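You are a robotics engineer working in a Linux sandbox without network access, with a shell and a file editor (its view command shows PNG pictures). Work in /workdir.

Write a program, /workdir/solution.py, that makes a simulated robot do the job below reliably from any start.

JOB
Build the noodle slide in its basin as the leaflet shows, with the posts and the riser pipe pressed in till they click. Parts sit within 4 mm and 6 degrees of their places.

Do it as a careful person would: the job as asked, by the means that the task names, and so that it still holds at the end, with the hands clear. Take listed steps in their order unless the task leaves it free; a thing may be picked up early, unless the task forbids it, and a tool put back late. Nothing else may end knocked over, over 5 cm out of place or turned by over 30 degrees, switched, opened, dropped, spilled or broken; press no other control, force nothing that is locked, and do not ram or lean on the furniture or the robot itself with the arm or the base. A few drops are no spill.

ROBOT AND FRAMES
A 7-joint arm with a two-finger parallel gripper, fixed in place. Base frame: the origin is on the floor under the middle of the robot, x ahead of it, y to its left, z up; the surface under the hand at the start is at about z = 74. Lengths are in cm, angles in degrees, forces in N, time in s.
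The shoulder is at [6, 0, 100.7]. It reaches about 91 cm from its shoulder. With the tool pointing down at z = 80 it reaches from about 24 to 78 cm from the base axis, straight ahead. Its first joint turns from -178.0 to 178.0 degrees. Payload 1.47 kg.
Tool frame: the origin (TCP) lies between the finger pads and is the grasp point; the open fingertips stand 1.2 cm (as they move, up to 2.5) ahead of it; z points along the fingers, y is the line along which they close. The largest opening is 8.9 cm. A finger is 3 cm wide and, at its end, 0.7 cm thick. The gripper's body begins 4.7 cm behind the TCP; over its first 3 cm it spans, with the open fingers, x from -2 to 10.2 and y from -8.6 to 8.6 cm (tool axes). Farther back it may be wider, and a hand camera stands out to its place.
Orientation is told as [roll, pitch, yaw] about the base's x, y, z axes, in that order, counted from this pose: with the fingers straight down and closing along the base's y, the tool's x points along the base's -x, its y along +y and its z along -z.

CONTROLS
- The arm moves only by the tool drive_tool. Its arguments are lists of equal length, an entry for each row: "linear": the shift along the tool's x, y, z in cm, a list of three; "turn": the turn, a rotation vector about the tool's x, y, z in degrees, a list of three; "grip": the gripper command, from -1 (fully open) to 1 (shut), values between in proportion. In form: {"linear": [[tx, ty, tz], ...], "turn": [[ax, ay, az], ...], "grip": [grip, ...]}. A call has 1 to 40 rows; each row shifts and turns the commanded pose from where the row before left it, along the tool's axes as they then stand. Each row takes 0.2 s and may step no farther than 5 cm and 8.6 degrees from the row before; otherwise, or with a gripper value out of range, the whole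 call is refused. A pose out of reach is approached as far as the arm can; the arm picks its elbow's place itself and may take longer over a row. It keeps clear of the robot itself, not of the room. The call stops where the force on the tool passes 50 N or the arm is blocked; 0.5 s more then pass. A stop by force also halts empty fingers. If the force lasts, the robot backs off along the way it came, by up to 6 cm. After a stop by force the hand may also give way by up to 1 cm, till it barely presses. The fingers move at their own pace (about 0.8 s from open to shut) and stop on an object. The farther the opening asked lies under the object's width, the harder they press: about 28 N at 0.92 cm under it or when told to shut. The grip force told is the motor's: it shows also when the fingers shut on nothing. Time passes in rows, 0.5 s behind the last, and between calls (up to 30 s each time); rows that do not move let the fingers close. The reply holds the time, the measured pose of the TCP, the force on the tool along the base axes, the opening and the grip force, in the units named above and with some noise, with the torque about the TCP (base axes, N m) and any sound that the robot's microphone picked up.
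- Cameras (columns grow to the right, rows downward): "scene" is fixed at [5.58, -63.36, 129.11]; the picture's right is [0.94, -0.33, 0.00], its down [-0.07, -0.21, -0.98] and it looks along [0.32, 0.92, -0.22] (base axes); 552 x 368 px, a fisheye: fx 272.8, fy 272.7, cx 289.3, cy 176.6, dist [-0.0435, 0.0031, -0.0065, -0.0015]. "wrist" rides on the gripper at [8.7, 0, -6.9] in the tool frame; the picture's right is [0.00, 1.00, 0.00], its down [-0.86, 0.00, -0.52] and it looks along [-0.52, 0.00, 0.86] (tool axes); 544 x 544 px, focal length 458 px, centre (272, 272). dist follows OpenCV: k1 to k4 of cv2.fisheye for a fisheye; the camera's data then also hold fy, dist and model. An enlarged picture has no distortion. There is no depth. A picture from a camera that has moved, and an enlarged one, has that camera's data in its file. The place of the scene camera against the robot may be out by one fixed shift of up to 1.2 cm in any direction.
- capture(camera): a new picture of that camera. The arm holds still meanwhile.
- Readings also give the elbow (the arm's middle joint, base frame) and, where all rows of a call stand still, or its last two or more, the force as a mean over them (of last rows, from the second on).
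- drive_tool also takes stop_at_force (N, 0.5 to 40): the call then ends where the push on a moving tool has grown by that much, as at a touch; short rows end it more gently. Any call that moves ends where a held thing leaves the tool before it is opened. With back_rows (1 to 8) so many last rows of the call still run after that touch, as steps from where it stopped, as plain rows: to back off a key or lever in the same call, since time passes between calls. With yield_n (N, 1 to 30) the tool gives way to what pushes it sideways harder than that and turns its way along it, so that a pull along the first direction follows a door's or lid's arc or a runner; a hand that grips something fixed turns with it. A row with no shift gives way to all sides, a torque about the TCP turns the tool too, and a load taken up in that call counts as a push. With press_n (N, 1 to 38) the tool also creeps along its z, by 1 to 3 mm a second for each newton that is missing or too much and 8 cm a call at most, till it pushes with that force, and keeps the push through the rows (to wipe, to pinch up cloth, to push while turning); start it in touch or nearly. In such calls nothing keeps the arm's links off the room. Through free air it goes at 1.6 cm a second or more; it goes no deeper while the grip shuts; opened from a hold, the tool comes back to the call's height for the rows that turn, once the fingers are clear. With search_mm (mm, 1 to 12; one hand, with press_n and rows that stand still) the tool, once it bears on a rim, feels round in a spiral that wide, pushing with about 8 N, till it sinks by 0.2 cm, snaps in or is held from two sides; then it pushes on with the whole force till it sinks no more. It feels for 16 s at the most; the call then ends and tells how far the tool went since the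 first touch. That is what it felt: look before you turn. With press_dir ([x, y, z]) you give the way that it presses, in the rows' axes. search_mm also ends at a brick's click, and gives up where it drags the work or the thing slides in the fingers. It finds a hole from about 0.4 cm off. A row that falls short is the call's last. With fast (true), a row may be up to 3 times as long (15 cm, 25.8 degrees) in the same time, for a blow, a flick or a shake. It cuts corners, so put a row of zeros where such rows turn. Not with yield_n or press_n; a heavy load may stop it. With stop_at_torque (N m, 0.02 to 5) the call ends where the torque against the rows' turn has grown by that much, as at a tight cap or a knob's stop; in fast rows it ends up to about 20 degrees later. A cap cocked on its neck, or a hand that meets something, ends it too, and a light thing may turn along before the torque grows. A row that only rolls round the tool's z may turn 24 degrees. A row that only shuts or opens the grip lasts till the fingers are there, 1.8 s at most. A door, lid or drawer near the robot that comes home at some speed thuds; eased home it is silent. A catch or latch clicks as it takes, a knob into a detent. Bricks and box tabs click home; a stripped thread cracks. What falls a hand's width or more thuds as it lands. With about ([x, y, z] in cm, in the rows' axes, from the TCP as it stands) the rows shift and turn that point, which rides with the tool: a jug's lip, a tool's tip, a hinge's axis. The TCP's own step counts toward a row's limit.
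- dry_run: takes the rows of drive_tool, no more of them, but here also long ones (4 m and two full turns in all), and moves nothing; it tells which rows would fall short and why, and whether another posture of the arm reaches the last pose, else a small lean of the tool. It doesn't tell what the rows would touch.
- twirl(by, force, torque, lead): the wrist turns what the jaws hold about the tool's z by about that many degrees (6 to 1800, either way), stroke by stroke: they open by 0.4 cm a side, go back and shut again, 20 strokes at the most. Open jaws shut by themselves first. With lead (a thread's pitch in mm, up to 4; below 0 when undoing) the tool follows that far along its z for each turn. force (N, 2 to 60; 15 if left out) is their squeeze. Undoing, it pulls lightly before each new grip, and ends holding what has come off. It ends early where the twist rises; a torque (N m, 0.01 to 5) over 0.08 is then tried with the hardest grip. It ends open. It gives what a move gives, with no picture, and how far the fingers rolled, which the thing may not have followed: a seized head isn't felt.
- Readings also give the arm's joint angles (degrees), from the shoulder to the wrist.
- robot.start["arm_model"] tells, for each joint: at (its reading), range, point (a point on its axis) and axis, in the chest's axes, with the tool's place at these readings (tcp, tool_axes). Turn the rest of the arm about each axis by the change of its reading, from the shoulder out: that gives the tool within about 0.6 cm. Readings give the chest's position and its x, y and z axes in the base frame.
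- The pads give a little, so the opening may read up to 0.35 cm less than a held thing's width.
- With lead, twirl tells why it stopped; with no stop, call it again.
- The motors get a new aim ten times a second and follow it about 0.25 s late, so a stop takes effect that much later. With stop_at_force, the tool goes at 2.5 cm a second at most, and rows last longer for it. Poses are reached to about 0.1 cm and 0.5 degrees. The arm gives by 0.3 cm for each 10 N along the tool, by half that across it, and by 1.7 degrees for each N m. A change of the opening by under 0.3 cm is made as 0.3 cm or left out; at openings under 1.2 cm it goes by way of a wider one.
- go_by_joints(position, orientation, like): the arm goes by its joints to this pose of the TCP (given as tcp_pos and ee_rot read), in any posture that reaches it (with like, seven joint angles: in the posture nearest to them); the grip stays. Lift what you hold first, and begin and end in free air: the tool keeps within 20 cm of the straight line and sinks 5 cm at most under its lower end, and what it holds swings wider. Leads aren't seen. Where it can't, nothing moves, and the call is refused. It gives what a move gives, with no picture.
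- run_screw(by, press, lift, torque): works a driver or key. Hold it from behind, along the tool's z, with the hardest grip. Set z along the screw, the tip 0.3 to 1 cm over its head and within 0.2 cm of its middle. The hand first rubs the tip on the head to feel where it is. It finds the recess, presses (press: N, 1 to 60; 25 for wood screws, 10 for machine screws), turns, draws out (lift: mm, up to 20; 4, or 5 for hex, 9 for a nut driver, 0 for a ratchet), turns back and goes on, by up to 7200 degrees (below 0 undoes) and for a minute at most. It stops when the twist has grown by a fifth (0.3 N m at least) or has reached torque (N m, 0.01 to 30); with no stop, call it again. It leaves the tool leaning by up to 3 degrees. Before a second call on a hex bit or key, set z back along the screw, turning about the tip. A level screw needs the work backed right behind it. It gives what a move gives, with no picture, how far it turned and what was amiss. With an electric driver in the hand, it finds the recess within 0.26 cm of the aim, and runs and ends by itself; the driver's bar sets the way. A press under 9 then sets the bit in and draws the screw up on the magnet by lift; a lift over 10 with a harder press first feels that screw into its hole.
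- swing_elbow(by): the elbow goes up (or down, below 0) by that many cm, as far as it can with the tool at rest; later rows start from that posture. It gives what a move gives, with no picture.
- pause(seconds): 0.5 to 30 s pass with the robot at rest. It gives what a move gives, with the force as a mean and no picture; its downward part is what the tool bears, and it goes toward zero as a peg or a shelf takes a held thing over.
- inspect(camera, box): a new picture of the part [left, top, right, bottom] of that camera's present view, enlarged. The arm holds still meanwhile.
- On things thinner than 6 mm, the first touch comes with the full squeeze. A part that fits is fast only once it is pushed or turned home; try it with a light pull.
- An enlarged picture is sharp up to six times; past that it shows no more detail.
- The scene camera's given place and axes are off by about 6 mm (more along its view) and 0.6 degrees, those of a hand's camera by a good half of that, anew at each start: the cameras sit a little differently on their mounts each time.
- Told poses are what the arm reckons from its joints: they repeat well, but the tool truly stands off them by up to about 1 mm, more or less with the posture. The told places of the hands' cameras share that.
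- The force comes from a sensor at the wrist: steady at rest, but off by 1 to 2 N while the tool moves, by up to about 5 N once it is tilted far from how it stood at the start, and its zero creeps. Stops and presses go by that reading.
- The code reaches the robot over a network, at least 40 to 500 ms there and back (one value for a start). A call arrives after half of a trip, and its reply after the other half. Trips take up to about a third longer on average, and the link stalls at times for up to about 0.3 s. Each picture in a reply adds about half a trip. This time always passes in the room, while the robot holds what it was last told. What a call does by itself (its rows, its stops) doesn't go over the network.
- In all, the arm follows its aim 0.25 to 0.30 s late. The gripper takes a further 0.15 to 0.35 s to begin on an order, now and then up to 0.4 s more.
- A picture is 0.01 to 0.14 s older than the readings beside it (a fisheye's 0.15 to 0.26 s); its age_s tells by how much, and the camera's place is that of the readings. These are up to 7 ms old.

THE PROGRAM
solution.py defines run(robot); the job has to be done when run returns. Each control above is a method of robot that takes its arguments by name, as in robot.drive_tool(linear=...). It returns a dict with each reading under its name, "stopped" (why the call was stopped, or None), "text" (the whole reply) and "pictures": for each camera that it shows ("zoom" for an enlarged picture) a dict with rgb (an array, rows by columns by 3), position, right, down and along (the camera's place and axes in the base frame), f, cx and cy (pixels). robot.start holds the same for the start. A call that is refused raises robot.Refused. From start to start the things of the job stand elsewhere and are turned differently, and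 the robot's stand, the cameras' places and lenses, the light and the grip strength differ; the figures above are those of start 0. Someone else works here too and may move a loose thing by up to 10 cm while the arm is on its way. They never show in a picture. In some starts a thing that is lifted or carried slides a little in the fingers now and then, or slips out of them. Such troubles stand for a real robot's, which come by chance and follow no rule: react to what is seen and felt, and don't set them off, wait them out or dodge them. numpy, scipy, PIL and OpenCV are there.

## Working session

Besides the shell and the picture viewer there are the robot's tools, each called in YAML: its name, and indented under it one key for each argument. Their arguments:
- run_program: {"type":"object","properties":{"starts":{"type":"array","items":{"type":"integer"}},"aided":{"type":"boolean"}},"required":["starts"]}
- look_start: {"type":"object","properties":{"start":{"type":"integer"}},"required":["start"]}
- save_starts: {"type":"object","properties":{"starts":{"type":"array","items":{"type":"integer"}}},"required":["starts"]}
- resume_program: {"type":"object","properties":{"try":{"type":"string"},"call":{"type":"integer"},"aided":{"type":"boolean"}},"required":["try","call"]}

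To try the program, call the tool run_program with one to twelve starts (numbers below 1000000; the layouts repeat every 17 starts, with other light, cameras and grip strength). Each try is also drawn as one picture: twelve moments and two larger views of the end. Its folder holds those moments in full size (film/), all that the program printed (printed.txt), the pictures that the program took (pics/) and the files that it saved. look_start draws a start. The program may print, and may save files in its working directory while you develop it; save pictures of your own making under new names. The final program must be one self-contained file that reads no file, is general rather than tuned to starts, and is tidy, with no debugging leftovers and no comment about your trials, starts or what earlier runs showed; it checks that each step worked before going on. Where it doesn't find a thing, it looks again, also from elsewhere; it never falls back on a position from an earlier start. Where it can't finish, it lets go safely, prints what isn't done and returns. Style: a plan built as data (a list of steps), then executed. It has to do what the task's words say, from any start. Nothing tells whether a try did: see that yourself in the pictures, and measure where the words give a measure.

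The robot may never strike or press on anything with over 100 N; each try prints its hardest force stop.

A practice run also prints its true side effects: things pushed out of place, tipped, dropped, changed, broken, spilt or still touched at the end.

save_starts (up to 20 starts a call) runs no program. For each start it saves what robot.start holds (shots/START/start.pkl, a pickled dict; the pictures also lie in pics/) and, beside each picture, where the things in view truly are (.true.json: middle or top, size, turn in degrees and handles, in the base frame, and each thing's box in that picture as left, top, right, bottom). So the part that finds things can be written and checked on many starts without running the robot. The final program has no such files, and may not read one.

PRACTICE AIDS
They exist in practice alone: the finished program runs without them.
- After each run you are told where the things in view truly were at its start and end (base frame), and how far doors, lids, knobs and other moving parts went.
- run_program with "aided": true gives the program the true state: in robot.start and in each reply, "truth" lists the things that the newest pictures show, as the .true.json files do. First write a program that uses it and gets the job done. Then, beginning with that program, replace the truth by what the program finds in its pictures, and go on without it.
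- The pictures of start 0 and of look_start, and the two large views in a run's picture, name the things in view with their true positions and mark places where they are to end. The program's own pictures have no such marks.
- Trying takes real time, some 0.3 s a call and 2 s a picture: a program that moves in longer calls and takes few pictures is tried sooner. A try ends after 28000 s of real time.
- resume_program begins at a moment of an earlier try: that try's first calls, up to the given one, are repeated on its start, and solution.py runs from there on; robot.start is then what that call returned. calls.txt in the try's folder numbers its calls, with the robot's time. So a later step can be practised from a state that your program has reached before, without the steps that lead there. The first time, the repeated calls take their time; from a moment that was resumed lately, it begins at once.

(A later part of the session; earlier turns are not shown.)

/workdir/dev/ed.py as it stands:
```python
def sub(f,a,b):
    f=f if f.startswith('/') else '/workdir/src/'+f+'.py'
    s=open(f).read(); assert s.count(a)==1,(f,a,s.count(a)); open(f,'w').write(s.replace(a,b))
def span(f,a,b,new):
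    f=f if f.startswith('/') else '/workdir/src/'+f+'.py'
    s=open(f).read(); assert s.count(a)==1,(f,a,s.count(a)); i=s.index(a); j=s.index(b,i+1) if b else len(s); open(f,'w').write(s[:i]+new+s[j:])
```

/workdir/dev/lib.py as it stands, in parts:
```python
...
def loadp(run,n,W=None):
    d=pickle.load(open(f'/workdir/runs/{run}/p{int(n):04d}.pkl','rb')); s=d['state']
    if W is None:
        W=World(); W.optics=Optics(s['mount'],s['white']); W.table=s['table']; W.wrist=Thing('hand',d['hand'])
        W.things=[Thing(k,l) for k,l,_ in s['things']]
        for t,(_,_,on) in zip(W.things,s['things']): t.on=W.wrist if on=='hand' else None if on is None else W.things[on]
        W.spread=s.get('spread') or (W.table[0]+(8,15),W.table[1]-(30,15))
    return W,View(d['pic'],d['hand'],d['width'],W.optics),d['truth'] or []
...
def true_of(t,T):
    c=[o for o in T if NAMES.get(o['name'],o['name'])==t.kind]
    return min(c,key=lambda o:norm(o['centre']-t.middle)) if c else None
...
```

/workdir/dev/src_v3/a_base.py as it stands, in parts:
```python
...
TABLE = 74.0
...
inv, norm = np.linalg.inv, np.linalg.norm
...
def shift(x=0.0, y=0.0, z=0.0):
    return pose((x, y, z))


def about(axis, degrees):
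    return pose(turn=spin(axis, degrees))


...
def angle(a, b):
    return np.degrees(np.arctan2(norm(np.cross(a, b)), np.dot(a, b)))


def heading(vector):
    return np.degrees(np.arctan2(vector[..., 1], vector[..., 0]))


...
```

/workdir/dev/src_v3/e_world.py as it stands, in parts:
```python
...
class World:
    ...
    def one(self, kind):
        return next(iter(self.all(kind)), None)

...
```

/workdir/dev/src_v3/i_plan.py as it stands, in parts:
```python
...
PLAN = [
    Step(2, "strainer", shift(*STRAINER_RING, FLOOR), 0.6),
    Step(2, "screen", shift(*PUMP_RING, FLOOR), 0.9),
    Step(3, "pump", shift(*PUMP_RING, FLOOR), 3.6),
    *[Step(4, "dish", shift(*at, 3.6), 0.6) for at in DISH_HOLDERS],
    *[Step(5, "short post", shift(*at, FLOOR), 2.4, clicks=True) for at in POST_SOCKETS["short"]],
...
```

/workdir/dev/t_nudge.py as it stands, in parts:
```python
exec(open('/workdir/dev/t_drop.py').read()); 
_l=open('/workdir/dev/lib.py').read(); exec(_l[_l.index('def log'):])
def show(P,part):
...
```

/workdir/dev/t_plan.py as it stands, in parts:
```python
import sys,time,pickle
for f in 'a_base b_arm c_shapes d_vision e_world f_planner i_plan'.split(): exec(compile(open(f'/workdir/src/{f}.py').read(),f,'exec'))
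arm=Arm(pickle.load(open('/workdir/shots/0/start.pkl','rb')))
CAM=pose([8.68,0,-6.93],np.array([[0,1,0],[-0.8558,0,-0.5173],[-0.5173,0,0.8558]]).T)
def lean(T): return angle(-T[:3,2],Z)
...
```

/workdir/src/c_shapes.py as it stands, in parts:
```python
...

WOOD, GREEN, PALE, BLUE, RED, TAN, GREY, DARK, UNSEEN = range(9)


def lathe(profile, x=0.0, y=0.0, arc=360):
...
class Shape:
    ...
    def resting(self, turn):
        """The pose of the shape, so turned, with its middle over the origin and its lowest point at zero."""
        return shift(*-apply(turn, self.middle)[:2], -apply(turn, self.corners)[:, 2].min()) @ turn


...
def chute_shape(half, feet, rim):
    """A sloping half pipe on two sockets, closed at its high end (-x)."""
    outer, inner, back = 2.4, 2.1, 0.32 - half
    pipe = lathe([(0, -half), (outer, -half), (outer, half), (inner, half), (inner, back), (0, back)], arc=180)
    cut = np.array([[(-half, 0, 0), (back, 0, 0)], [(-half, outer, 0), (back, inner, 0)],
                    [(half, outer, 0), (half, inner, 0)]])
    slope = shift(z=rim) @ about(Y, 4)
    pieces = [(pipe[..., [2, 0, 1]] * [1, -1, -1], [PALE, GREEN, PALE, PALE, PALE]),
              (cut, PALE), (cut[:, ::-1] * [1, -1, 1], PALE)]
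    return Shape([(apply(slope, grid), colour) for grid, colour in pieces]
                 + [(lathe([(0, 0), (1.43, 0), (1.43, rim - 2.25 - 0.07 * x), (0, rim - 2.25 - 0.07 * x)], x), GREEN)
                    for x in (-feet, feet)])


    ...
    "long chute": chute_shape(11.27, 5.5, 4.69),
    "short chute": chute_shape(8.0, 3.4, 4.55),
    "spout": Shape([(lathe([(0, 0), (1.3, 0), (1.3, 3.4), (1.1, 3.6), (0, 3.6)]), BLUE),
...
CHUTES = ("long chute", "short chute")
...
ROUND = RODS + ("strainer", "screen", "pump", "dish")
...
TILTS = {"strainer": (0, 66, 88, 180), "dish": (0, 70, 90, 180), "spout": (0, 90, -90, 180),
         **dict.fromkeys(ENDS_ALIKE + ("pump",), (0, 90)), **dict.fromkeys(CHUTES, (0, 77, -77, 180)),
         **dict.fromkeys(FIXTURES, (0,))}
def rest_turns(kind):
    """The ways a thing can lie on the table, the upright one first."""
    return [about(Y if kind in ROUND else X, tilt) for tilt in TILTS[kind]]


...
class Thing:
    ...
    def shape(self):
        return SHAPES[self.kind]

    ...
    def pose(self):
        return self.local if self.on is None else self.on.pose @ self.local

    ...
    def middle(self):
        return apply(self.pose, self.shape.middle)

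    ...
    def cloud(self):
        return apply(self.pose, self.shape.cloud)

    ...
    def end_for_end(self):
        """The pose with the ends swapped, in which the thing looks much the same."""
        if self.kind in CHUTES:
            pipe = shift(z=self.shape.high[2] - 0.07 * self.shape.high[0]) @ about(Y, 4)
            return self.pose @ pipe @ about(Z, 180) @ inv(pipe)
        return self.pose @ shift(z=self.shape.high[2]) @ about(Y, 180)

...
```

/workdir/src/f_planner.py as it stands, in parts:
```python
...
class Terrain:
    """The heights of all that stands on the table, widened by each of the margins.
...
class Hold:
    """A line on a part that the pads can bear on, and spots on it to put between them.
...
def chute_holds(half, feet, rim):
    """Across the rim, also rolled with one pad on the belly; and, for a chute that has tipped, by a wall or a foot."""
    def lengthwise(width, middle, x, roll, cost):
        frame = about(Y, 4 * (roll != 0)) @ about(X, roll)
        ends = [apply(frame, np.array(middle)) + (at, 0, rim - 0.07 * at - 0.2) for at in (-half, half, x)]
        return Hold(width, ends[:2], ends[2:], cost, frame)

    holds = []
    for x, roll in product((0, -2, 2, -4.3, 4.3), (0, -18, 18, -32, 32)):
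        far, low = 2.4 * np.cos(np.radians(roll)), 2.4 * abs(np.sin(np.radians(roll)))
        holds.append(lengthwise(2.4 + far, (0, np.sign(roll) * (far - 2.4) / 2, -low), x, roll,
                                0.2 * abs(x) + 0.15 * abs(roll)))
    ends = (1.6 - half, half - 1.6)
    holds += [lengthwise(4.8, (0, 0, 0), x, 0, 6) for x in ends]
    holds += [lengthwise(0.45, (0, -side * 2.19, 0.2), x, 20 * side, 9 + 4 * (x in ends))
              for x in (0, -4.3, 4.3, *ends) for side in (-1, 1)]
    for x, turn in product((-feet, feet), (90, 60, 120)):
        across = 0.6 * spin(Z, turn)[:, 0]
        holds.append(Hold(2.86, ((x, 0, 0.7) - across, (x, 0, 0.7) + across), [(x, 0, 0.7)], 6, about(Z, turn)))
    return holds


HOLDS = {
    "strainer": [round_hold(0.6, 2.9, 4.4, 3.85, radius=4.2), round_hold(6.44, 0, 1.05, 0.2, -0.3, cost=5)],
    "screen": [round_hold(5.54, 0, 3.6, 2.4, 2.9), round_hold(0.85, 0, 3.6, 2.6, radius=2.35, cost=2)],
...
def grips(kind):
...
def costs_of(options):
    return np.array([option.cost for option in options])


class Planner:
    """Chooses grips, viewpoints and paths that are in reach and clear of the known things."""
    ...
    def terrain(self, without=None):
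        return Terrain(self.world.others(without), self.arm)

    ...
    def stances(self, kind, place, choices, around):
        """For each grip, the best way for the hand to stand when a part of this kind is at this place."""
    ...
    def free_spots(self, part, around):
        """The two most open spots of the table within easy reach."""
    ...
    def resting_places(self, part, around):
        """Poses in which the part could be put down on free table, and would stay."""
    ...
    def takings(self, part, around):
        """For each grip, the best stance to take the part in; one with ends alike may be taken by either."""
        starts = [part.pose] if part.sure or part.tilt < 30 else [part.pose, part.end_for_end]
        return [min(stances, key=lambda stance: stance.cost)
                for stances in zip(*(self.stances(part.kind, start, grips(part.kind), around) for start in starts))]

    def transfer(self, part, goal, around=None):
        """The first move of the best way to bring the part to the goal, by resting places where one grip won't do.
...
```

View /workdir/pics/a.png

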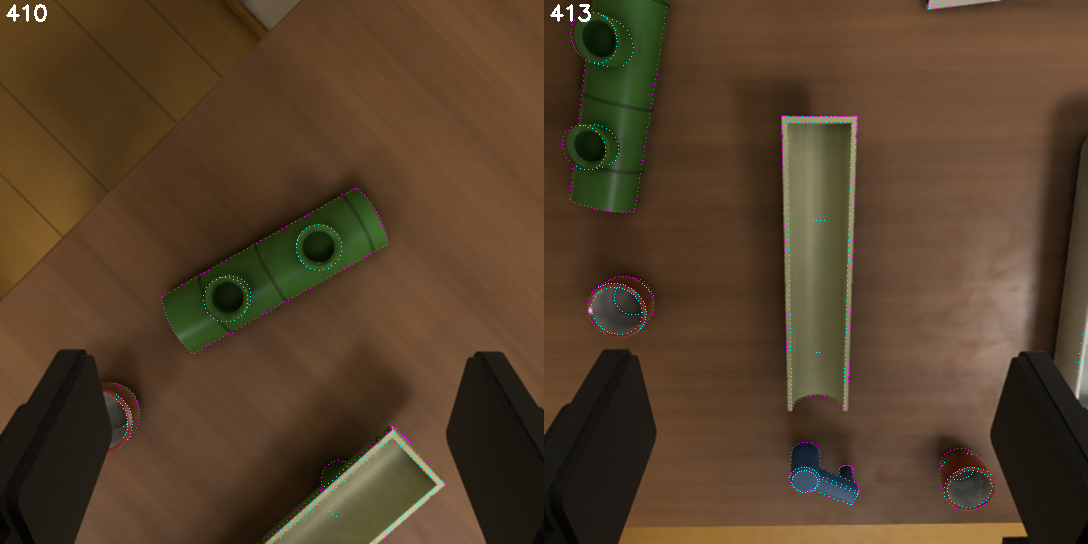

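```bash
cd /workdir && cat > /tmp/t1.py <<'EOF'
exec(open('/workdir/dev/t_drop.py').read()); 
_l=open('/workdir/dev/lib.py').read(); exec(_l[_l.index('def log'):])
W,v,T=loadp('025_start16',413); P=Planner(arm,W,CAM); part=W.one('short chute'); b=W.one('basin')
print(part.pose.round(2),part.middle,true_of(part,T), part.cloud[:,2].min())
goal=b.pose@[s for s in PLAN if s.kind=='short chute'][0].place
for name,T0 in (('est',part.pose.copy()),('flat',shift(*part.middle[:2],TABLE)@about(Z,heading(part.pose[:3,0]))@part.shape.resting(about(X,180)@about(Y,-4)))):
    part.local=T0; print(name,part.tilt,part.middle,part.cloud[:,2].max())
    for around in (P.terrain(part),Terrain([b],arm)):
        tk=P.takings(part,around); G=grips(part.kind)
        ok=[(round(s.cost),round(g.width,2),round(g.cost),round(lean(s.tool)),round(s.tool[2,1],2),inv(g.tool)[:3,2].round(2)) for s,g in zip(tk,G) if np.isfinite(s.cost)]
        print(len(ok),len(G),sorted(ok,key=lambda o:o[0])[:12])
        print(P.transfer(part,goal,around).cost)
EOF
python /tmp/t1.py
```

```text
[[-9.600e-01  2.600e-01  5.000e-02  6.380e+01]
 [ 2.600e-01  9.600e-01 -1.000e-02  5.717e+01]
 [-5.000e-02  0.000e+00 -1.000e+00  7.901e+01]
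 [ 0.000e+00  0.000e+00  0.000e+00  1.000e+00]] [64.012961   57.10913457 76.46703514] {'name': 'short chute', 'centre': [64.0, 57.0, 76.0], 'size': [16.0, 4.8, 5.1], 'yaw': 164.0, 'tilt': 176, 'foot_top_z': [72.9, 79.1]} 74.34477814964843
est 176.87638073046665 [64.012961   57.10913457 76.46703514] 79.27462125171424
18 2521 [(1, 2.86, 9, 32, np.float64(0.05), array([-0.5 , -0.  ,  0.87])), (1, 2.86, 10, 32, np.float64(0.05), array([-0.5 , -0.  ,  0.87])), (1, 2.86, 10, 30, np.float64(0.05), array([-0.5 , -0.  ,  0.87])), (1, 2.86, 10, 30, np.float64(0.05), array([-0.5 , -0.  ,  0.87])), (1, 2.86, 10, 32, np.float64(0.05), array([-0.5 , -0.  ,  0.87])), (2, 2.86, 10, 45, np.float64(0.05), array([-0.71,  0.  ,  0.71])), (2, 2.86, 10, 45, np.float64(0.05), array([-0.71,  0.  ,  0.71])), (2, 2.86, 9, 44, np.float64(0.05), array([-0.71, -0.  ,  0.71])), (3, 2.86, 9, 45, np.float64(0.05), array([-0.71,  0.  ,  0.71])), (3, 2.86, 10, 30, np.float64(-0.05), array([0.5 , 0.  , 0.87])), (4, 2.86, 10, 45, np.float64(0.05), array([-0.71,  0.  ,  0.71])), (4, 2.86, 9, 30, np.float64(0.05), array([-0.5 , -0.  ,  0.87]))]
inf
24 2521 [(1, 2.86, 9, 32, np.float64(0.05), array([-0.5 , -0.  ,  0.87])), (1, 2.86, 10, 32, np.float64(0.05), array([-0.5 , -0.  ,  0.87])), (1, 2.86, 10, 30, np.float64(-0.05), array([0.5 , 0.  , 0.87])), (1, 2.86, 10, 30, np.float64(-0.05), array([0.5 , 0.  , 0.87])), (1, 2.86, 10, 30, np.float64(0.05), array([-0.5 , -0.  ,  0.87])), (1, 2.86, 10, 30, np.float64(0.05), array([-0.5 , -0.  ,  0.87])), (1, 2.86, 10, 32, np.float64(0.05), array([-0.5 , -0.  ,  0.87])), (2, 2.86, 9, 45, np.float64(-0.05), array([ 0.71, -0.  ,  0.71])), (2, 2.86, 10, 45, np.float64(-0.05), array([ 0.71, -0.  ,  0.71])), (2, 2.86, 10, 45, np.float64(-0.05), array([ 0.71, -0.  ,  0.71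])), (2, 2.86, 9, 45, np.float64(0.05), array([-0.71,  0.  ,  0.71])), (2, 2.86, 10, 45, np.float64(0.05), array([-0.71,  0.  ,  0.71]))]
36.79400932439875
flat 176.0 [64.012961   57.10913457 75.99695117] 78.87392349481756
18 2521 [(1, 2.86, 10, 30, np.float64(0.07), array([-0.5 , -0.  ,  0.87])), (1, 2.86, 9, 32, np.float64(0.06), array([-0.5 , -0.  ,  0.87])), (1, 2.86, 10, 32, np.float64(0.06), array([-0.5 , -0.  ,  0.87])), (1, 2.86, 10, 30, np.float64(0.07), array([-0.5 , -0.  ,  0.87])), (1, 2.86, 10, 30, np.float64(0.07), array([-0.5 , -0.  ,  0.87])), (1, 2.86, 10, 32, np.float64(0.06), array([-0.5 , -0.  ,  0.87])), (2, 2.86, 10, 45, np.float64(0.07), array([-0.71,  0.  ,  0.71])), (2, 2.86, 10, 45, np.float64(0.07), array([-0.71,  0.  ,  0.71])), (2, 2.86, 9, 43, np.float64(0.06), array([-0.71, -0.  ,  0.71])), (2, 2.86, 10, 43, np.float64(0.06), array([-0.71, -0.  ,  0.71])), (3, 2.86, 9, 45, np.float64(0.07), array([-0.71,  0.  ,  0.71])), (4, 2.86, 9, 30, np.float64(0.07), array([-0.5 , -0.  ,  0.87]))]
inf
28 2521 [(1, 2.86, 10, 30, np.float64(-0.07), array([0.5 , 0.  , 0.87])), (1, 2.86, 10, 30, np.float64(0.07), array([-0.5 , -0.  ,  0.87])), (1, 2.86, 9, 32, np.float64(0.06), array([-0.5 , -0.  ,  0.87])), (1, 2.86, 10, 32, np.float64(0.06), array([-0.5 , -0.  ,  0.87])), (1, 2.86, 10, 30, np.float64(-0.07), array([0.5 , 0.  , 0.87])), (1, 2.86, 10, 30, np.float64(-0.07), array([0.5 , 0.  , 0.87])), (1, 2.86, 10, 30, np.float64(0.07), array([-0.5 , -0.  ,  0.87])), (1, 2.86, 10, 30, np.float64(0.07), array([-0.5 , -0.  ,  0.87])), (1, 2.86, 10, 32, np.float64(0.06), array([-0.5 , -0.  ,  0.87])), (2, 2.86, 9, 45, np.float64(-0.07), array([ 0.71, -0.  ,  0.71])), (2, 2.86, 10, 45, np.float64(-0.07), array([ 0.71, -0.  ,  0.71])), (2, 2.86, 10, 45, np.float64(-0.07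), array([ 0.71, -0.  ,  0.71]))]
36.81373409071713
```

```bash
cd /workdir && cat src/d_vision.py
```

```text
# ---------------------------------------------------------------- pictures

HUES = [(WOOD, [(0.18, -0.12), (0.29, -0.27), (0.38, -0.46)]), (TAN, [(0.15, -0.29), (0.32, -0.8)]),
        (PALE, [(0, -0.22), (0.03, -0.52)]), (GREY, [(0.06, -0.09), (-0.02, 0.04), (0.09, 0)]),
        (GREEN, [(-0.17, -0.25), (-0.5, -0.8), (-0.1, -1.0)]), (BLUE, [(-0.2, 0.24), (-0.7, 0.5)]),
        (RED, [(0.5, -0.1), (0.6, -0.55), (1.1, -0.6)])]
AGREES = np.eye(9, dtype=bool)
AGREES[DARK, GREY] = True
EXCUSES = {("rack", GREEN): 1, ("riser", WOOD): 0.75}
PIXEL = 0.35
MAP_CORNER, MAP_SIZE = np.array([10.0, -66.0]), (260, 440)
ON_TABLE, ANY_POSE = (3, 3, 0, 0, 0, 20), (3, 3, 1, 15, 15, 20)


@lru_cache
def hue_table():
    """The nearest colour for each log(R/G), log(B/G) from -1.28 in steps of 0.01."""
    lines = [(colour, np.linspace(a, b, 30)) for colour, line in HUES for a, b in zip(line, line[1:])]
    grid = np.moveaxis(np.mgrid[:256, :256], 0, 2) / 100 - 1.28
    nearest = cKDTree(np.concatenate([line for _, line in lines])).query(grid)[1]
    return np.array([colour for colour, _ in lines], np.uint8)[nearest // 30]


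def hues(rgb):
    logs = np.log(rgb + 4.0)
    return logs[..., ::2] - logs[..., 1:2]


def own_colours(shape):
    return AGREES[np.unique(shape.colours)].any(0)


@dataclass
class Optics:
    """What is learnt about the camera: how it sits on its mount, and the hue of white."""
    mount: np.ndarray = field(default_factory=lambda: np.zeros(6))
    white: tuple = (0.0, 0.0)


class View:
    """One picture of the wrist camera, with the fingers that hide part of it."""

    def __init__(self, picture, hand, opening, optics):
        self.rgb, self.focal, self.optics, self.hand = picture["rgb"], picture["f"], optics, hand
        self.centre, self.size = np.array([picture["cx"], picture["cy"]]) - 0.5, np.array(self.rgb.shape[1::-1])
        axes = np.c_[picture["right"], picture["down"], picture["along"]]
        self.told = pose(picture["position"], Rotation.from_matrix(axes).as_matrix())
        self.fingers = []
        for box in hand_boxes(opening)[:3]:
            low, high = box[:3] - (0.2, 0.12, 0), box[3:] + 0.2
            shape = apply(pose((low + high) / 2 * [1, 1, 0]), block(*(high - low)[:2] / 2, low[2], high[2]))
            for grid in (shape[:, ::2], shape[:, ::2] * [1, -1, 1]):
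                quads = np.stack([grid[:-1, :-1], grid[:-1, 1:], grid[1:, 1:], grid[1:, :-1]], 2)
                self.fingers.append(apply(hand, quads[:, :, [0, 1, 2, 0, 2, 3]].reshape(-1, 3, 3)))
        self.fingers = np.concatenate(self.fingers)
        self.kept = {}

    def _keep(self, key, make):
        if key not in self.kept:
            self.kept[key] = make()

    @property
    def eye(self):
        return self._keep(self.optics.mount.tobytes(), lambda: self.told @ twist(self.optics.mount))

    def blurred(self, sigma):
        return self._keep(sigma, lambda: cv2.GaussianBlur(self.rgb.astype(np.float32), (0, 0), sigma))

    @property
    def colours(self):
        def classify():
            image = self.blurred(0.7)
            index = np.clip((hues(image) - self.optics.white + 1.285) * 100, 0, 255).astype(int)
            colours = hue_table()[index[..., 0], index[..., 1]]
            around = cv2.resize(cv2.medianBlur(self.rgb[::8, ::8, 1].copy(), 31), colours.shape[::-1])
            colours[np.isin(colours, (GREY, WOOD)) & (image[..., 1] < 0.45 * around)] = DARK
            return colours
        return self._keep(self.optics.white, classify)

    def local(self, points):
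        return (points - self.eye[:3, 3]) @ self.eye[:3, :3]

    def project(self, points):
        local = self.local(points)
        return local[..., :2] / np.maximum(local[..., 2:], 0.5) * self.focal + self.centre

    def within(self, pixels, margin=4):
        return ((pixels > margin) & (pixels < self.size - 1 - margin)).all(-1)

    def may_show(self, thing):
        local = self.local(thing.middle)
        return abs(local[:2]).max() < 0.6 * local[2] + 1.2 * thing.shape.radius

    def facing(self, thing):
        """The thing's corners, and which of its faces are turned to the camera."""
        shape, T = thing.shape, thing.pose
        toward = apply(inv(T), self.eye[:3, 3]) - shape.corners[shape.faces[:, 0]]
        return apply(T, shape.corners), (shape.normals * toward).sum(1) > 0

    def triangles(self, things):
        found = [np.zeros((0, 3, 3))]
        for thing in filter(self.may_show, things):
            corners, front = self.facing(thing)
            found.append(corners[thing.shape.faces[front]])
        return np.concatenate(found)

    def covered(self, pixels, depths, triangles):
        """Which of these pixels have a triangle nearer than their depth."""
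        depth = self.local(triangles)[..., 2]
        flat = self.project(triangles).astype(np.float32)
        low, high = flat.min(1), flat.max(1)
        near = ((depth > 0.5).all(1) & (high > pixels.min(0, initial=1e4)).all(1)
                & (low < pixels.max(0, initial=-1)).all(1))
        flat, depth, low, high, (u, v) = flat[near], depth[near], low[near].T, high[near].T, pixels.T[..., None]
        i, j = np.nonzero((u > low[0]) & (u < high[0]) & (v > low[1]) & (v < high[1]))
        a, b = (np.roll(flat[j] - pixels[i, None], k, 1) for k in (-1, -2))
        share = a[..., 0] * b[..., 1] - a[..., 1] * b[..., 0]
        share /= share.sum(1, keepdims=True) + 1e-12
        hit = (share >= 0).all(1) & ((share / depth[j]).sum(1) * (depths[i] - 0.1) > 1)
        return np.bincount(i[hit], minlength=len(pixels)) > 0

    def visible(self, points, triangles):
        pixels = self.project(points)
        seen = self.within(pixels)
        seen[seen] = ~self.covered(pixels[seen], self.local(points[seen])[:, 2], np.r_[triangles, self.fingers])
        return seen

    def outline(self, thing, others):
        """Points on the thing's visible edges: place, pixel, outward normal, weight, and whether on its contour."""
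        shape, (corners, front) = thing.shape, self.facing(thing)
        one, other = front[shape.beside].T
        drawn = np.flatnonzero((one != other) | (shape.sharp & one))
        ends = self.project(corners)[shape.edges[drawn]]
        length = norm(ends[:, 1] - ends[:, 0], axis=1) + 1e-6
        spacing = max(5.0, min(length.sum(), 2e4) / 1200)
        count = np.clip(np.ceil(length / spacing), 1, 200).astype(int)
        k = np.repeat(np.arange(len(drawn)), count)
        along = ((np.arange(len(k)) - (np.cumsum(count) - count)[k] + 0.5) / count[k])[:, None]
        points = corners[shape.edges[drawn[k], 0]] * (1 - along) + corners[shape.edges[drawn[k], 1]] * along
        own = corners[shape.faces[front]]
        seen = self.visible(points, np.r_[own, others])
        points, k = points[seen], k[seen]
        pixels, edge = self.project(points), drawn[k]
        normals = (ends[k, 1] - ends[k, 0])[:, ::-1] * [1, -1] / length[k, None]
        face = np.where(one[edge], *shape.beside[edge].T)
        inward = self.project(corners[shape.faces[face]].mean(1)) - pixels
        normals *= np.where((inward * normals).sum(1) > 0, -1, 1)[:, None]
        contour = one[edge] != other[edge]
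        contour[contour] = ~self.covered((pixels + 2 * normals)[contour], np.full(contour.sum(), 1e3), own)
        return points, pixels, normals, (length / count)[k] / spacing, contour

    def edge_profiles(self, shape, pixels, normals, contour, offsets):
        """Along each normal: the picture's slope, and how much a place looks like the shape's contour."""
        step = offsets[1] - offsets[0]
        offsets = np.r_[offsets[0] - step, offsets, offsets[-1] + step]
        where = (pixels[:, None] + offsets[:, None] * normals[:, None]).astype(np.float32)
        side = (1.5 * normals[:, None, ::-1] * [1, -1]).astype(np.float32)

        def slope(image):
            line = sum(cv2.remap(image, where + k * side, None, cv2.INTER_CUBIC, borderMode=cv2.BORDER_REPLICATE)
                       for k in (-1, 0, 1))
            return (line[:, :-2] - line[:, 2:]) / (6 * step)

        own = np.c_[own_colours(shape), own_colours(shape) & (np.arange(9) != GREY)].astype(np.float32)
        own = self._keep((shape, self.optics.white), lambda: cv2.blur(own[self.colours], (5, 5)))
        return (norm(slope(self.blurred(max(0.7, round(step, 1)))), axis=2),
                np.clip(5 * slope(own).max(2), 0, 1) * contour[:, None])

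    def nearest_edges(self, shape, pixels, normals, contour, reach):
        """How far along each normal the picture has its nearest clear edge, and how far that is to be trusted."""
        offsets = np.arange(-reach - 0.5, reach + 0.6, 0.5)
        slope, border = self.edge_profiles(shape, pixels, normals, contour, offsets)
        before, here, after = slope[:, :-2], slope[:, 1:-1], slope[:, 2:]
        score = ((here >= after) & (here > before)) * here / (here + 6) * (1 + border[:, 1:-1])
        best = np.arange(len(pixels)), (score * np.exp(-0.5 * (offsets[1:-1] / (0.55 * reach)) ** 2)).argmax(1)
        between = np.clip(0.5 * (before - after)[best] / ((before - 2 * here + after)[best] - 1e-6), -0.5, 0.5)
        return offsets[1:-1][best[1]] + 0.5 * between, (score[best] > 0) * here[best] ** 2 / (here[best] ** 2 + 16)

    def skin(self, thing, others, count=300):
        """The pixels of some visible points of the thing, their own colours, and the share of the thing they show."""
        shape, (corners, front) = thing.shape, self.facing(thing)
        chosen = np.flatnonzero(front[shape.point_faces])[:count]
        points, faces = apply(thing.pose, shape.points[chosen]), shape.point_faces[chosen]
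        rays = self.eye[:3, 3] - points
        squarely = (shape.normals[faces] @ thing.pose[:3, :3].T * rays).sum(1) > 0.3 * norm(rays, axis=1)
        points, faces = points[squarely], faces[squarely]
        bare = ~self.covered(self.project(points), self.local(points)[:, 2], corners[shape.faces[front]])
        seen = bare & self.visible(points, others)
        pixels = self.project(points[seen]).round().astype(int)
        return pixels, shape.colours[faces[seen]], seen.sum() / max(bare.sum(), 1)


# ---------------------------------------------------------------- fitting shapes to pictures

def best_jump(slopes, tables, weights, spread, so_far, reach):
    """The change of pose, by random search, that lays most outline points on strong edges."""
    random, row = np.random.default_rng(0), np.arange(len(tables))
    best = np.zeros((1, 6))
    for count, width, share in ((1500, 0.55, 1), (400, 0.2, 1), (500, 0.55, 0.3), (300, 0.1, 1), (300, 0.4, 0.3),
                                (200, 0.05, 1)):
        steps = random.normal(size=(count, 6)) * (random.random((count, 6)) < share) * np.minimum(reach, 2 * spread)
        tried = np.unique(np.r_[best, best[random.integers(len(best), size=count)] + width * steps].round(3), axis=0)
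        column = np.clip(tried @ slopes.T + tables.shape[1] / 2, 0, tables.shape[1] - 1).astype(int)
        doubt = 0.004 * np.minimum(((tried + so_far) / spread) ** 2, 9).sum(1)
        best = tried[np.argsort(doubt - tables[row, column] @ weights / weights.sum())[:10]]
    return best[0]


def fit(thing, views, others, freedom=ON_TABLE, search=(), frame=None, calibrate=False):
    """A copy of the thing, moved till its edges lie on those in the pictures.

    freedom: how far it may be off along and about the axes of the frame (by default the base's, at its middle).
    search: the widths of the coarse searches that come before the fine fit.
    calibrate: let the camera's mount move too.
    """
    frame = pose(thing.middle) if frame is None else frame
    views = [view for view in views if view.may_show(thing)]
    hiding = [view.triangles(others) for view in views]
    spread = np.r_[freedom, calibrate * np.array([0.3, 0.3, 0.5, 0.4, 0.4, 0.4])] + 1e-6
    moved, start = np.zeros(6), thing.pose
    thing = Thing(thing.kind, start)
    fine = [(0, pixels) for pixels in (3, 2, 1.5) * (1 + calibrate)]
    for reach, span in [(reach, 0) for reach in search] + fine:
        rows = []
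        for view, triangles in zip(views, hiding):
            points, pixels, normals, weight, contour = view.outline(thing, triangles)
            if len(points) < 5:
                continue
            local = view.local(points)
            pull = view.focal / local[:, 2:] * np.c_[normals, -(normals * local[:, :2]).sum(1) / local[:, 2]]
            framed = pull @ view.eye[:3, :3].T @ frame[:3, :3]
            slopes = np.c_[framed, np.radians(np.cross(apply(inv(frame), points) - moved[:3], framed)),
                           -pull, -np.radians(np.cross(local, pull))]
            if reach:
                step = max(0.6, reach * view.focal / np.median(local[:, 2]) / 14)
                slope, border = view.edge_profiles(thing.shape, pixels, normals, contour, step * np.arange(-20, 21))
                table = slope / (slope + 8) * (1 + border)
                table[:, [0, -1]] = table.mean(1, keepdims=True)
                rows.append((slopes[:, :6] / step, table, weight))
            else:
                offset, trust = view.nearest_edges(thing.shape, pixels, normals, contour, span)
                rows.append((slopes, offset, weight * trust))
        if not rows:
            break
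        slopes, found, weights = map(np.concatenate, zip(*rows))
        if reach:
            some = slice(None, None, len(slopes) // 600 + 1)
            change = best_jump(slopes[some], found[some], weights[some], spread[:6], moved,
                               np.repeat([reach, min(25, np.degrees(reach / thing.shape.radius))], 3))
        else:
            so_far, scale, change = np.r_[moved, views[0].optics.mount], max(0.4, span / 4), np.zeros(12)
            for _ in range(6):
                weighted = slopes.T * weights / (1 + ((found - slopes @ change) / scale) ** 2) / 1.2 ** 2
                change = np.linalg.solve(weighted @ slopes + np.diag(spread ** -2),
                                         weighted @ found - (spread > 1e-5) * so_far / spread ** 2)
            if calibrate:
                views[0].optics.mount = views[0].optics.mount + change[6:]
        moved = np.r_[moved[:3] + change[:3], untwist(twist(change[:6]) @ twist(moved))[3:]]
        thing.local = frame @ twist(moved) @ inv(frame) @ start
    return thing


@dataclass
class Evidence:
    """How much of a thing the best view shows, and the shares of its colours, edges and contour that are borne out."""
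    seen: float = 0.0
    colour: float = 0.0
    edges: float = 0.0
    contour: float = 0.0

    @property
    def score(self):
        return self.colour * (2 * self.edges + self.contour) / 3


def evidence(thing, views, others):
    rows = []
    for view in (view for view in views if view.may_show(thing)):
        triangles = view.triangles(others)
        spots, colours, share = view.skin(thing, triangles)
        _, pixels, normals, weight, contour = view.outline(thing, triangles)
        if share < 0.1 or len(pixels) < 5:
            continue
        seen = view.colours[spots[:, 1], spots[:, 0]]
        right = np.maximum(AGREES[colours, seen], [EXCUSES.get((thing.kind, one), 0.5 * (one == DARK)) for one in seen])
        offset, trust = view.nearest_edges(thing.shape, pixels, normals, contour, 3)
        border = view.edge_profiles(thing.shape, pixels, normals, contour, np.arange(-2, 2.1))[1].max(1)
        rows.append((share, right.mean(), np.average(trust * np.exp(-(offset / 1.3) ** 2), weights=weight),
                     border @ weight / max(contour @ weight, 1)))
    if not rows:
        return Evidence()
    shares, *measures = np.transpose(rows)
    return Evidence(shares.max(), *np.average(measures, 1, shares ** 2))


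def unexplained(view, known):
    """The picture's colours without the fingers and the things that are known."""
    colours = view.colours.copy()
    for thing in [None] + known:
        mask = np.zeros_like(colours)
        triangles = view.fingers if thing is None else view.triangles([thing])
        for triangle in view.project(triangles[(view.local(triangles)[..., 2] > 0.5).all(1)]):
            cv2.fillConvexPoly(mask, triangle.round().astype(np.int32), 1)
        mask = cv2.dilate(mask, np.ones((7, 7))) > 0
        if thing is not None and thing.kind != "leaflet":
            mask &= own_colours(thing.shape)[colours]
        colours[mask] = UNSEEN
    return colours


def table_map(view, known):
    """The unexplained colours, laid onto the table."""
    grid = np.moveaxis(np.mgrid[:MAP_SIZE[0], :MAP_SIZE[1]], 0, 2) * PIXEL + MAP_CORNER
    where = view.project(np.dstack([grid, np.full(MAP_SIZE, TABLE)])).astype(np.float32)
    return cv2.remap(unexplained(view, known), where, None, cv2.INTER_NEAREST, borderValue=UNSEEN)


def template(thing, eye):
    """The thing's colours as the eye would see them on the table map, and the map's index of their corner."""
    points = apply(thing.pose, thing.shape.points)
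    order = np.argsort(points[:, 2])
    rays = points[order] - eye
    cells = ((eye[:2] + rays[:, :2] * (TABLE - eye[2]) / np.minimum(rays[:, 2:], -8) - MAP_CORNER) / PIXEL).round()
    corner = cells.min(0).astype(int) - 3
    cells = cells.astype(int) - corner
    colours = np.zeros(cells.max(0) + 4, np.uint8)
    colours[cells[:, 0], cells[:, 1]] = thing.shape.colours[thing.shape.point_faces[order]]
    size = 3 if thing.kind != "leaflet" else 7
    return np.where(colours, colours, cv2.morphologyEx(colours, cv2.MORPH_CLOSE, np.ones((size, size)),
                                                       borderType=cv2.BORDER_CONSTANT, borderValue=0)), corner


def telling(kind, colours):
    """Where these colours hint at a thing of this kind."""
    vague = (DARK, GREY) if kind == "dish" else DARK
    return (own_colours(SHAPES[kind])[colours] & ~np.isin(colours, vague)).astype(np.uint8)


def guesses_on_table(kind, view, flat, turns):
    """Likely poses of a thing of this kind, each with a score, from the patches of its colour on a table map."""
    shape, eye, found = SHAPES[kind], view.eye[:3, 3], []
    own, unseen = own_colours(shape)[flat], flat == UNSEEN
    marks = cv2.morphologyEx(telling(kind, flat), cv2.MORPH_CLOSE, np.ones((3, 3)))
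    _, _, patches, middles = cv2.connectedComponentsWithStats(marks)
    footprint = np.prod(np.sort(shape.high - shape.low)[1:]) / PIXEL ** 2
    layers = {colour: np.where(unseen, 0, AGREES[colour][flat] * 1.0 + own * 0.6 - 0.6).astype(np.float32)
              for colour in np.unique(shape.colours)}
    layers[WOOD] = -(own & (flat != DARK)).astype(np.float32)
    layers = np.stack(list(layers.values()), 2), list(layers)
    for patch, middle in zip(patches[1:], middles[1:]):
        if not (0.06 if kind in ("dish", "screen") else 0.2) * footprint < patch[4] < 30 * footprint:
            continue
        spot = np.r_[middle[::-1] * PIXEL + MAP_CORNER, TABLE]
        for turn in turns:
            rest = shape.resting(turn)
            height = apply(rest, shape.middle)[2]
            place = spot + (eye - spot) * [1, 1, 0] * height / (eye[2] - TABLE)
            whole = 1 if kind in ROUND and abs(turn[2, 2]) > 0.9 else 180 if kind in RODS else 360
            matches = []
            for yaw in range(-50, 60, 10) if kind == "leaflet" else range(0, whole, 10):
                thing = Thing(kind, pose(place) @ about(Z, yaw) @ rest)
                colours, corner = template(thing, eye)
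                ring = (cv2.dilate(colours, np.ones((7, 7))) > 0) & (colours == 0)
                shares = np.sqrt(np.bincount(colours[colours > 0], minlength=UNSEEN) + 1e-9)
                weights = np.stack([ring / ring.sum() if colour == WOOD else
                                    (colours == colour) / (shares[colour] * shares.sum())
                                    for colour in layers[1]], 2).astype(np.float32)
                play = np.maximum(abs(patch[[3, 2]] - colours.shape + 6) // 2 + 5, min(colours.shape) // 4)
                low, size = corner - play, colours.shape + 2 * play
                window = cv2.warpAffine(layers[0], np.float32([[1, 0, -low[1]], [0, 1, -low[0]]]),
                                        (int(size[1]), int(size[0])))
                _, score, _, at = cv2.minMaxLoc(cv2.matchTemplate(window, weights, cv2.TM_CCORR))
                slide = (at[::-1] - play) * PIXEL * (1 - height / (eye[2] - TABLE))
                matches.append((score, Thing(kind, shift(*slide) @ thing.pose)))
            found += [match for match, before, after in zip(matches, matches[-1:] + matches, matches[1:] + matches[:1])
                      if match[0] >= max(before[0], after[0], 0.2)]
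    return found


def guesses_anywhere(kind, views, known, table):
    """Likely poses of a thing that may lean on others, each with a score, by a random search for its colours."""
    shape, random = SHAPES[kind], np.random.default_rng(0)
    points, faces = shape.points[:90] - shape.middle, shape.point_faces[:90]
    outward = points / shape.points.var(0)
    outward /= norm(outward, axis=1)[:, None]
    maps = [np.pad(unexplained(view, known)[1:-1, 1:-1], 1, constant_values=UNSEEN) for view in views]
    worth = np.where(own_colours(shape), 0.6, -1.0) * (np.arange(9) != UNSEEN)

    def colours_at(view, colours, spots):
        u, v = np.moveaxis(np.clip(view.project(spots), 0, view.size - 1).round().astype(int), -1, 0)
        return colours[v, u]

    def rate(places, turns):
        back = turns.transpose(0, 2, 1)
        spots, normals, total = places[:, None] + points @ back, shape.normals[faces] @ back, 0
        for view, colours in zip(views, maps):
            toward = view.eye[:3, 3] - places
            facing = np.einsum("ijk,ik->ij", normals, toward / norm(toward, axis=1)[:, None])
            inside = colours_at(view, colours, spots)
            outside = colours_at(view, colours, spots + 0.7 * outward @ back)
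            total += (worth[inside] + 0.5 * (facing > 0) * AGREES[shape.colours[faces], inside]
                      - 0.45 * (worth[outside] > 0) * (worth[inside] > 0)).mean(1)
        lowest = spots[..., 2].min(1) - TABLE
        return total / len(views) + np.minimum(lowest, 0) / 2 - 0.003 * lowest

    seeds = []
    for view, colours in zip(views, maps):
        marks = colours == DARK if kind == "screen" else telling(kind, colours)
        pixels = np.argwhere(cv2.morphologyEx(marks.astype(np.uint8), cv2.MORPH_OPEN, np.ones((4, 4))))[:, ::-1]
        if len(pixels):
            rays = np.c_[(random.choice(pixels, 20000) - view.centre) / view.focal, np.ones(20000)] @ view.eye[:3, :3].T
            heights = TABLE + 22 * random.random((20000, 1)) ** 2
            seeds.append(view.eye[:3, 3] + rays * (heights - view.eye[2, 3]) / np.minimum(rays[:, 2:], -0.1))
    seeds = np.concatenate(seeds + [np.zeros((0, 3))])
    seeds = seeds[sum(worth[colours_at(view, colours, seeds)] for view, colours in zip(views, maps)) > 1]
    seeds = seeds[((seeds[:, :2] > table[0]) & (seeds[:, :2] < table[1])).all(1)]
    if not len(seeds):
        return []
    turns = Rotation.random(4000, random_state=0).as_matrix()
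    places = random.choice(seeds, 4000) - np.einsum("ijk,ik->ij", turns, random.choice(points, 4000))
    scores = rate(places, turns)
    for count, step in zip(np.geomspace(600, 120, 16).astype(int), np.geomspace(1, 0.12, 16)):
        kept = np.argsort(-scores)[:count]
        places, turns, scores = places[kept], turns[kept], scores[kept]
        for _ in range(5):
            moved = places + random.normal(0, 0.7 * step, (count, 3))
            turned = turns @ Rotation.from_rotvec(random.normal(0, step / (shape.high - shape.low)[[2, 0, 0]].clip(2),
                                                                (count, 3))).as_matrix()
            rated = rate(moved, turned)
            better = rated > scores
            places[better], turns[better], scores[better] = moved[better], turned[better], rated[better]
    return [(score, Thing(kind, pose(place, turn) @ pose(-shape.middle)))
            for score, place, turn in zip(scores, places, turns)]


def same_pose(a, b, distance, degrees):
    """Whether two things of one kind lie alike, as far as their symmetry lets one tell."""
    if a.kind in ROUND:
        turned = angle(a.pose[:3, 2], b.pose[:3, 2])
        turned = min(turned, 180 - turned) if a.kind in ENDS_ALIKE else turned
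    else:
        turned = apart(a.pose, b.pose)[1]
    return norm(a.middle - b.middle) < distance and turned < degrees
```

```bash
cd /workdir && cat > /tmp/t1.py <<'EOF'
exec(open('/workdir/dev/t_drop.py').read()); 
_l=open('/workdir/dev/lib.py').read(); exec(_l[_l.index('def log'):])
W,v,T=loadp('025_start16',413); P=Planner(arm,W,CAM); part=W.one('short chute'); b=W.one('basin')
goal=b.pose@[s for s in PLAN if s.kind=='short chute'][0].place
around=P.terrain(part); G=grips(part.kind); print(W.spread,P.free_spots(part,around)); print([(t.kind,t.middle[:2].round()) for t in W.things if t.on is None])
tk=np.isfinite(costs_of(P.takings(part,around))); gl=np.isfinite(costs_of(P.stances(part.kind,goal,G,around))); print(tk.sum(),gl.sum(),Counter(round(g.width,2) for g,o in zip(G,gl) if o))
for pl in P.resting_places(part,around):
    th=np.isfinite(costs_of(P.stances(part.kind,pl,G,around)))
    print(pl[:2,3].round(),round(angle(pl[:3,2],Z)),round(heading(pl[:3,0])),th.sum(),'from take',(th&tk).sum(),'to goal',(th&gl).sum())
EOF
python /tmp/t1.py
```

```text
(array([ 30.86848158, -45.99652675]), array([81.5767919 , 58.13585552])) (array([42.86848158, 32.00347325]), array([58.86848158, 32.00347325]))
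[('basin', array([50.,  5.])), ('leaflet', array([81., 15.])), ('rack', array([ 54., -27.])), ('long chute', array([51., 43.])), ('strainer', array([ 33., -20.])), ('pump', array([ 33., -30.])), ('spout', array([32., 42.])), ('dish', array([31., 19.])), ('dish', array([48., 58.])), ('dish', array([31., 29.])), ('screen', array([ 40., -46.])), ('short chute', array([64., 57.]))]
18 703 Counter({np.float64(4.68): 263, 0.45: 169, np.float64(4.8): 137, np.float64(4.44): 132, 2.86: 2})
[43. 32.] 0 0 846 from take 0 to goal 410
[43. 32.] 0 -45 915 from take 0 to goal 496
[45. 34.] 77 -45 14 from take 0 to goal 10
[43. 30.] 77 0 16 from take 0 to goal 3
[41. 34.] 77 -135 33 from take 0 to goal 12
[59. 32.] 0 0 503 from take 0 to goal 238
[59. 32.] 0 180 540 from take 0 to goal 280
[59. 34.] 77 0 10 from take 0 to goal 2
[59. 30.] 77 180 10 from take 0 to goal 2
[61. 34.] 77 -45 18 from take 0 to goal 13
[59. 30.] 77 0 10 from take 0 to goal 0
[59. 34.] 77 180 11 from take 0 to goal 0
[57. 34.] 77 -135 12 from take 0 to goal 0
[59. 32.] 180 0 211 from take 2 to goal 0
[59. 32.] 180 180 215 from take 13 to goal 0
```

```bash
cd /workdir && nproc && PYTHONPATH=dev python - <<'EOF'
from ed import *
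sub('c_shapes','''    return [about(Y if kind in ROUND else X, tilt) for tilt in TILTS[kind]]''','''    return [about(Y if kind in ROUND else X, tilt) @ about(Y, -SLOPE * (kind in CHUTES and tilt == 180))
            for tilt in TILTS[kind]]''')
sub('c_shapes','slope = shift(z=rim) @ about(Y, 4)','slope = shift(z=rim) @ about(Y, SLOPE)')
sub('c_shapes','0.07 * self.shape.high[0]) @ about(Y, 4)','0.07 * self.shape.high[0]) @ about(Y, SLOPE)')
sub('c_shapes','WOOD, GREEN, PALE, BLUE, RED, TAN, GREY, DARK, UNSEEN = range(9)\n','WOOD, GREEN, PALE, BLUE, RED, TAN, GREY, DARK, UNSEEN = range(9)\nSLOPE = 4\n')
sub('f_planner','frame = about(Y, 4 * (roll != 0))','frame = about(Y, SLOPE * (roll != 0))')
EOF
(time python dev/t_drop.py 200 30 long_chute short_chute > /tmp/a1.txt) 2>&1 | grep real &
(python dev/t_drop.py 230 30 long_chute short_chute > /tmp/a2.txt) &
wait; cat /tmp/a1.txt /tmp/a2.txt | grep -v "chute 0 " | cut -c1-200
```

```text
2
Still running in the background as job /tmp/bash_jobs.1000/1e2f1dc2c2e5 (pid 31504).
```

```bash
cat /tmp/bash_jobs.1000/1e2f1dc2c2e5/stdout | sed 's/ chute//' | cut -c1-170
```

```text
2
real	14m45.734s
200 w 0 short 176 44 w2.9 take 2/45 put 3/58 stage77 31s > 23 w0.5 take 12/57s put 1/20 25s
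201 w 5 long 176 58 w2.9 take 0/4 put 0/4 stage176 31s > 44 w2.9 take 2/45 put 3/58 stage77 28s > 24 w0.5 take 12/57s put 1/20 23s
203 w 5 long 77 39 w2.9 take 0/2 put 0/2 stage77 23s > 23 w0.5 take 12/57s put 1/20 24s
204 w 12 short 77 FAIL [60. 66. 76.] take inf blockers []
206 w 9 long 176 59 w2.9 take 1/16 put 0/16 stage176 29s > 43 w2.9 take 2/45 put 3/58 stage77 27s > 23 w0.5 take 12/57s put 1/20 23s
207 w 1 long 77 39 w2.9 take 0/2 put 0/2 stage77 18s > 24 w0.5 take 11/57s put 2/20 19s
208 w 15 long 176 59 w2.9 take 0/4 put 0/4 stage176 16s > 44 w2.9 take 1/45 put 3/58 stage77 15s > 24 w0.5 take 12/59s put 2/27 14s
209 w 11 long 176 59 w2.9 take 0/4 put 0/4 stage176 22s > 44 w2.9 take 1/45 put 3/58 stage77 20s > 24 w0.5 take 12/57s put 2/20 20s
211 w 2 short 77 32 w0.5 take 13/62s put 3/39 28s
212 w 0 short 77 32 w0.5 take 13/61s put 2/32 stage0 25s > 2 w4.8 take 0/0 put 0/0 3s
213 w 2 short 77 FAIL [74. 64. 76.] take inf blockers []
215 w 14 long 77 23 w0.5 take 11/57s put 2/20 27s
218 w 9 long 176 58 w2.9 take 0/4 put 0/4 stage176 33s > 43 w2.9 take 2/45 put 3/58 stage77 33s > 23 w0.5 take 12/57s put 1/20 27s
219 w 2 long 176 51 w2.9 take 0/4 put 0/4 stage176 32s > 36 w2.9 take 1/45 put 2/58 stage77 32s > 17 w2.9 take 0/17 put 7/60s 25s
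220 w 13 long 77 33 w2.9 take 0/2 put 0/2 stage77 24s > 17 w2.9 take 0/17 put 7/60s 24s
222 w 6 short 77 FAIL [53. 68. 76.] take inf blockers []
223 w 5 long 77 37 w0.5 take 13/58s put 1/23 stage0 23s > 2 w4.8 take 0/0 put 0/0 2s
224 w 14 short 77 25 w2.9 take 0/17 put 15/60s 22s
225 w 14 short 77 47 w2.9 take 3/58 put 4/58 stage77 24s > 24 w0.5 take 12/57s put 2/20 22s
226 w 15 long 77 39 w2.9 take 0/2 put 0/2 stage77 14s > 23 w0.5 take 11/57s put 1/20 14s
227 w 6 short 77 FAIL [61. 70. 76.] take inf blockers []
229 w 9 long 77 26 w0.5 take 13/62s put 2/39 23s
230 w 10 long 77 34 w2.9 take 0/2 put 0/2 stage77 17s > 18 w2.9 take 0/17 put 8/60s 15s
232 w 11 short 77 FAIL [58. 63. 76.] take inf blockers []
234 w 7 long 176 58 w2.9 take 0/4 put 0/4 stage176 30s > 43 w2.9 take 2/45 put 3/58 stage77 31s > 23 w0.5 take 11/57s put 2/20 24s
235 w 11 short 176 62 w2.9 take 2/45 put 1/45 stage176 27s > 44 w2.9 take 1/45 put 3/58 stage77 29s > 23 w0.5 take 11/57s put 2/20 24s
237 w 13 short 77 FAIL [43. 75. 76.] take inf blockers []
238 w 11 short 77 26 w0.5 take 13/59s put 2/27 21s
239 w 14 long 176 48 w2.9 take 2/45 put 7/58 stage77 17s > 24 w0.5 take 12/57s put 2/20 15s
240 w 15 short 77 FAIL [62. 66. 76.] take inf blockers []
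242 w 12 long 77 40 w2.9 take 0/2 put 0/2 stage77 16s > 24 w0.5 take 11/57s put 3/20 16s
243 w 15 short 176 FAIL [53. 73. 76.] take inf blockers []
244 w 16 long 77 27 w0.5 take 14/62s put 3/39 20s
245 w 16 short 77 25 w0.5 take 12/57s put 2/20 21s
246 w 12 long 77 FAIL [70. 45. 76.] take inf blockers []
247 w 5 long 77 24 w0.5 take 12/59s put 2/27 22s
248 w 8 short 176 49 w2.9 take 6/45 put 3/58 stage77 27s > 24 w0.5 take 12/57s put 2/20 26s
258 w 8 short 176 62 w2.9 take 2/43 put 1/43 stage176 30s > 44 w2.9 take 1/45 put 3/58 stage77 33s > 24 w0.5 take 12/59s put 2/27 28s
259 w 3 short 77 37 w2.9 take 4/2 put 0/2 stage77 30s > 17 w2.9 take 0/17 put 7/60s 29s
```

```bash
cd /workdir && PYTHONPATH=dev python - <<'EOF'
from ed import *
sub('f_planner','''        holds.append(Hold(2.86, ((x, 0, 0.7) - across, (x, 0, 0.7) + across), [(x, 0, 0.7)], 6, about(Z, turn)))
''','''        holds.append(Hold(2.86, ((x, 0, 0.7) - across, (x, 0, 0.7) + across), [(x, 0, 0.7)], 6, about(Z, turn)))
    for x, side in product((-feet, feet), (-1, 1)):
        height = rim - 0.07 * x + 0.1
        edge = [(x + along, 2.2 * side, height / 2) for along in (-1.4, 1.4)]
        holds.append(Hold(height, edge, [(x, 0.8 * side, height / 2)], 9, about(X, 90)))
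''')
sub('f_planner','''    """Across the rim, also rolled with one pad on the belly; and, for a chute that has tipped, by a wall or a foot."""
''','''    """Across the rim, also rolled with one pad on the belly.

    For a chute that has tipped over: by a wall, by a foot, or between a foot's sole and the rim.
    """
''')
EOF
(python dev/t_drop.py 204,213,222,227,232 0 long_chute short_chute > /tmp/a1.txt) &
(python dev/t_drop.py 237,240,243,246, 0 long_chute short_chute > /tmp/a2.txt;  python dev/t_drop.py 104,117, 0 >> /tmp/a2.txt) &
wait; cat /tmp/a1.txt /tmp/a2.txt | cut -c1-200
```

```text
204 w 12 short chute 77 36 w4.9 take 1/32 put 1/32 stage77 32s > 17 w2.9 take 0/17 put 7/60s 32s
213 w 2 short chute 77 FAIL [74. 64. 76.] take inf blockers []
222 w 6 short chute 77 FAIL [53. 68. 76.] take inf blockers ['long chute']
227 w 6 short chute 77 FAIL [61. 70. 76.] take inf blockers []
232 w 11 short chute 77 45 w4.4 take 2/20 put 1/20 stage77 30s > 23 w0.5 take 11/57s put 2/20 27s
237 w 13 short chute 77 FAIL [43. 75. 76.] take inf blockers []
240 w 15 short chute 77 39 w4.4 take 3/32 put 2/32 stage77 32s > 17 w2.9 take 1/17 put 7/60s 32s
243 w 15 short chute 176 FAIL [53. 73. 76.] take inf blockers []
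246 w 12 long chute 77 55 w4.4 take 11/46 put 2/46 stage77 24s > 24 w0.5 take 11/57s put 3/20 23s
104 w 11 short chute 77 FAIL [69. 59. 76.] take inf blockers []
117 w 2 short chute 77 FAIL [71. 57. 76.] take inf blockers []
```

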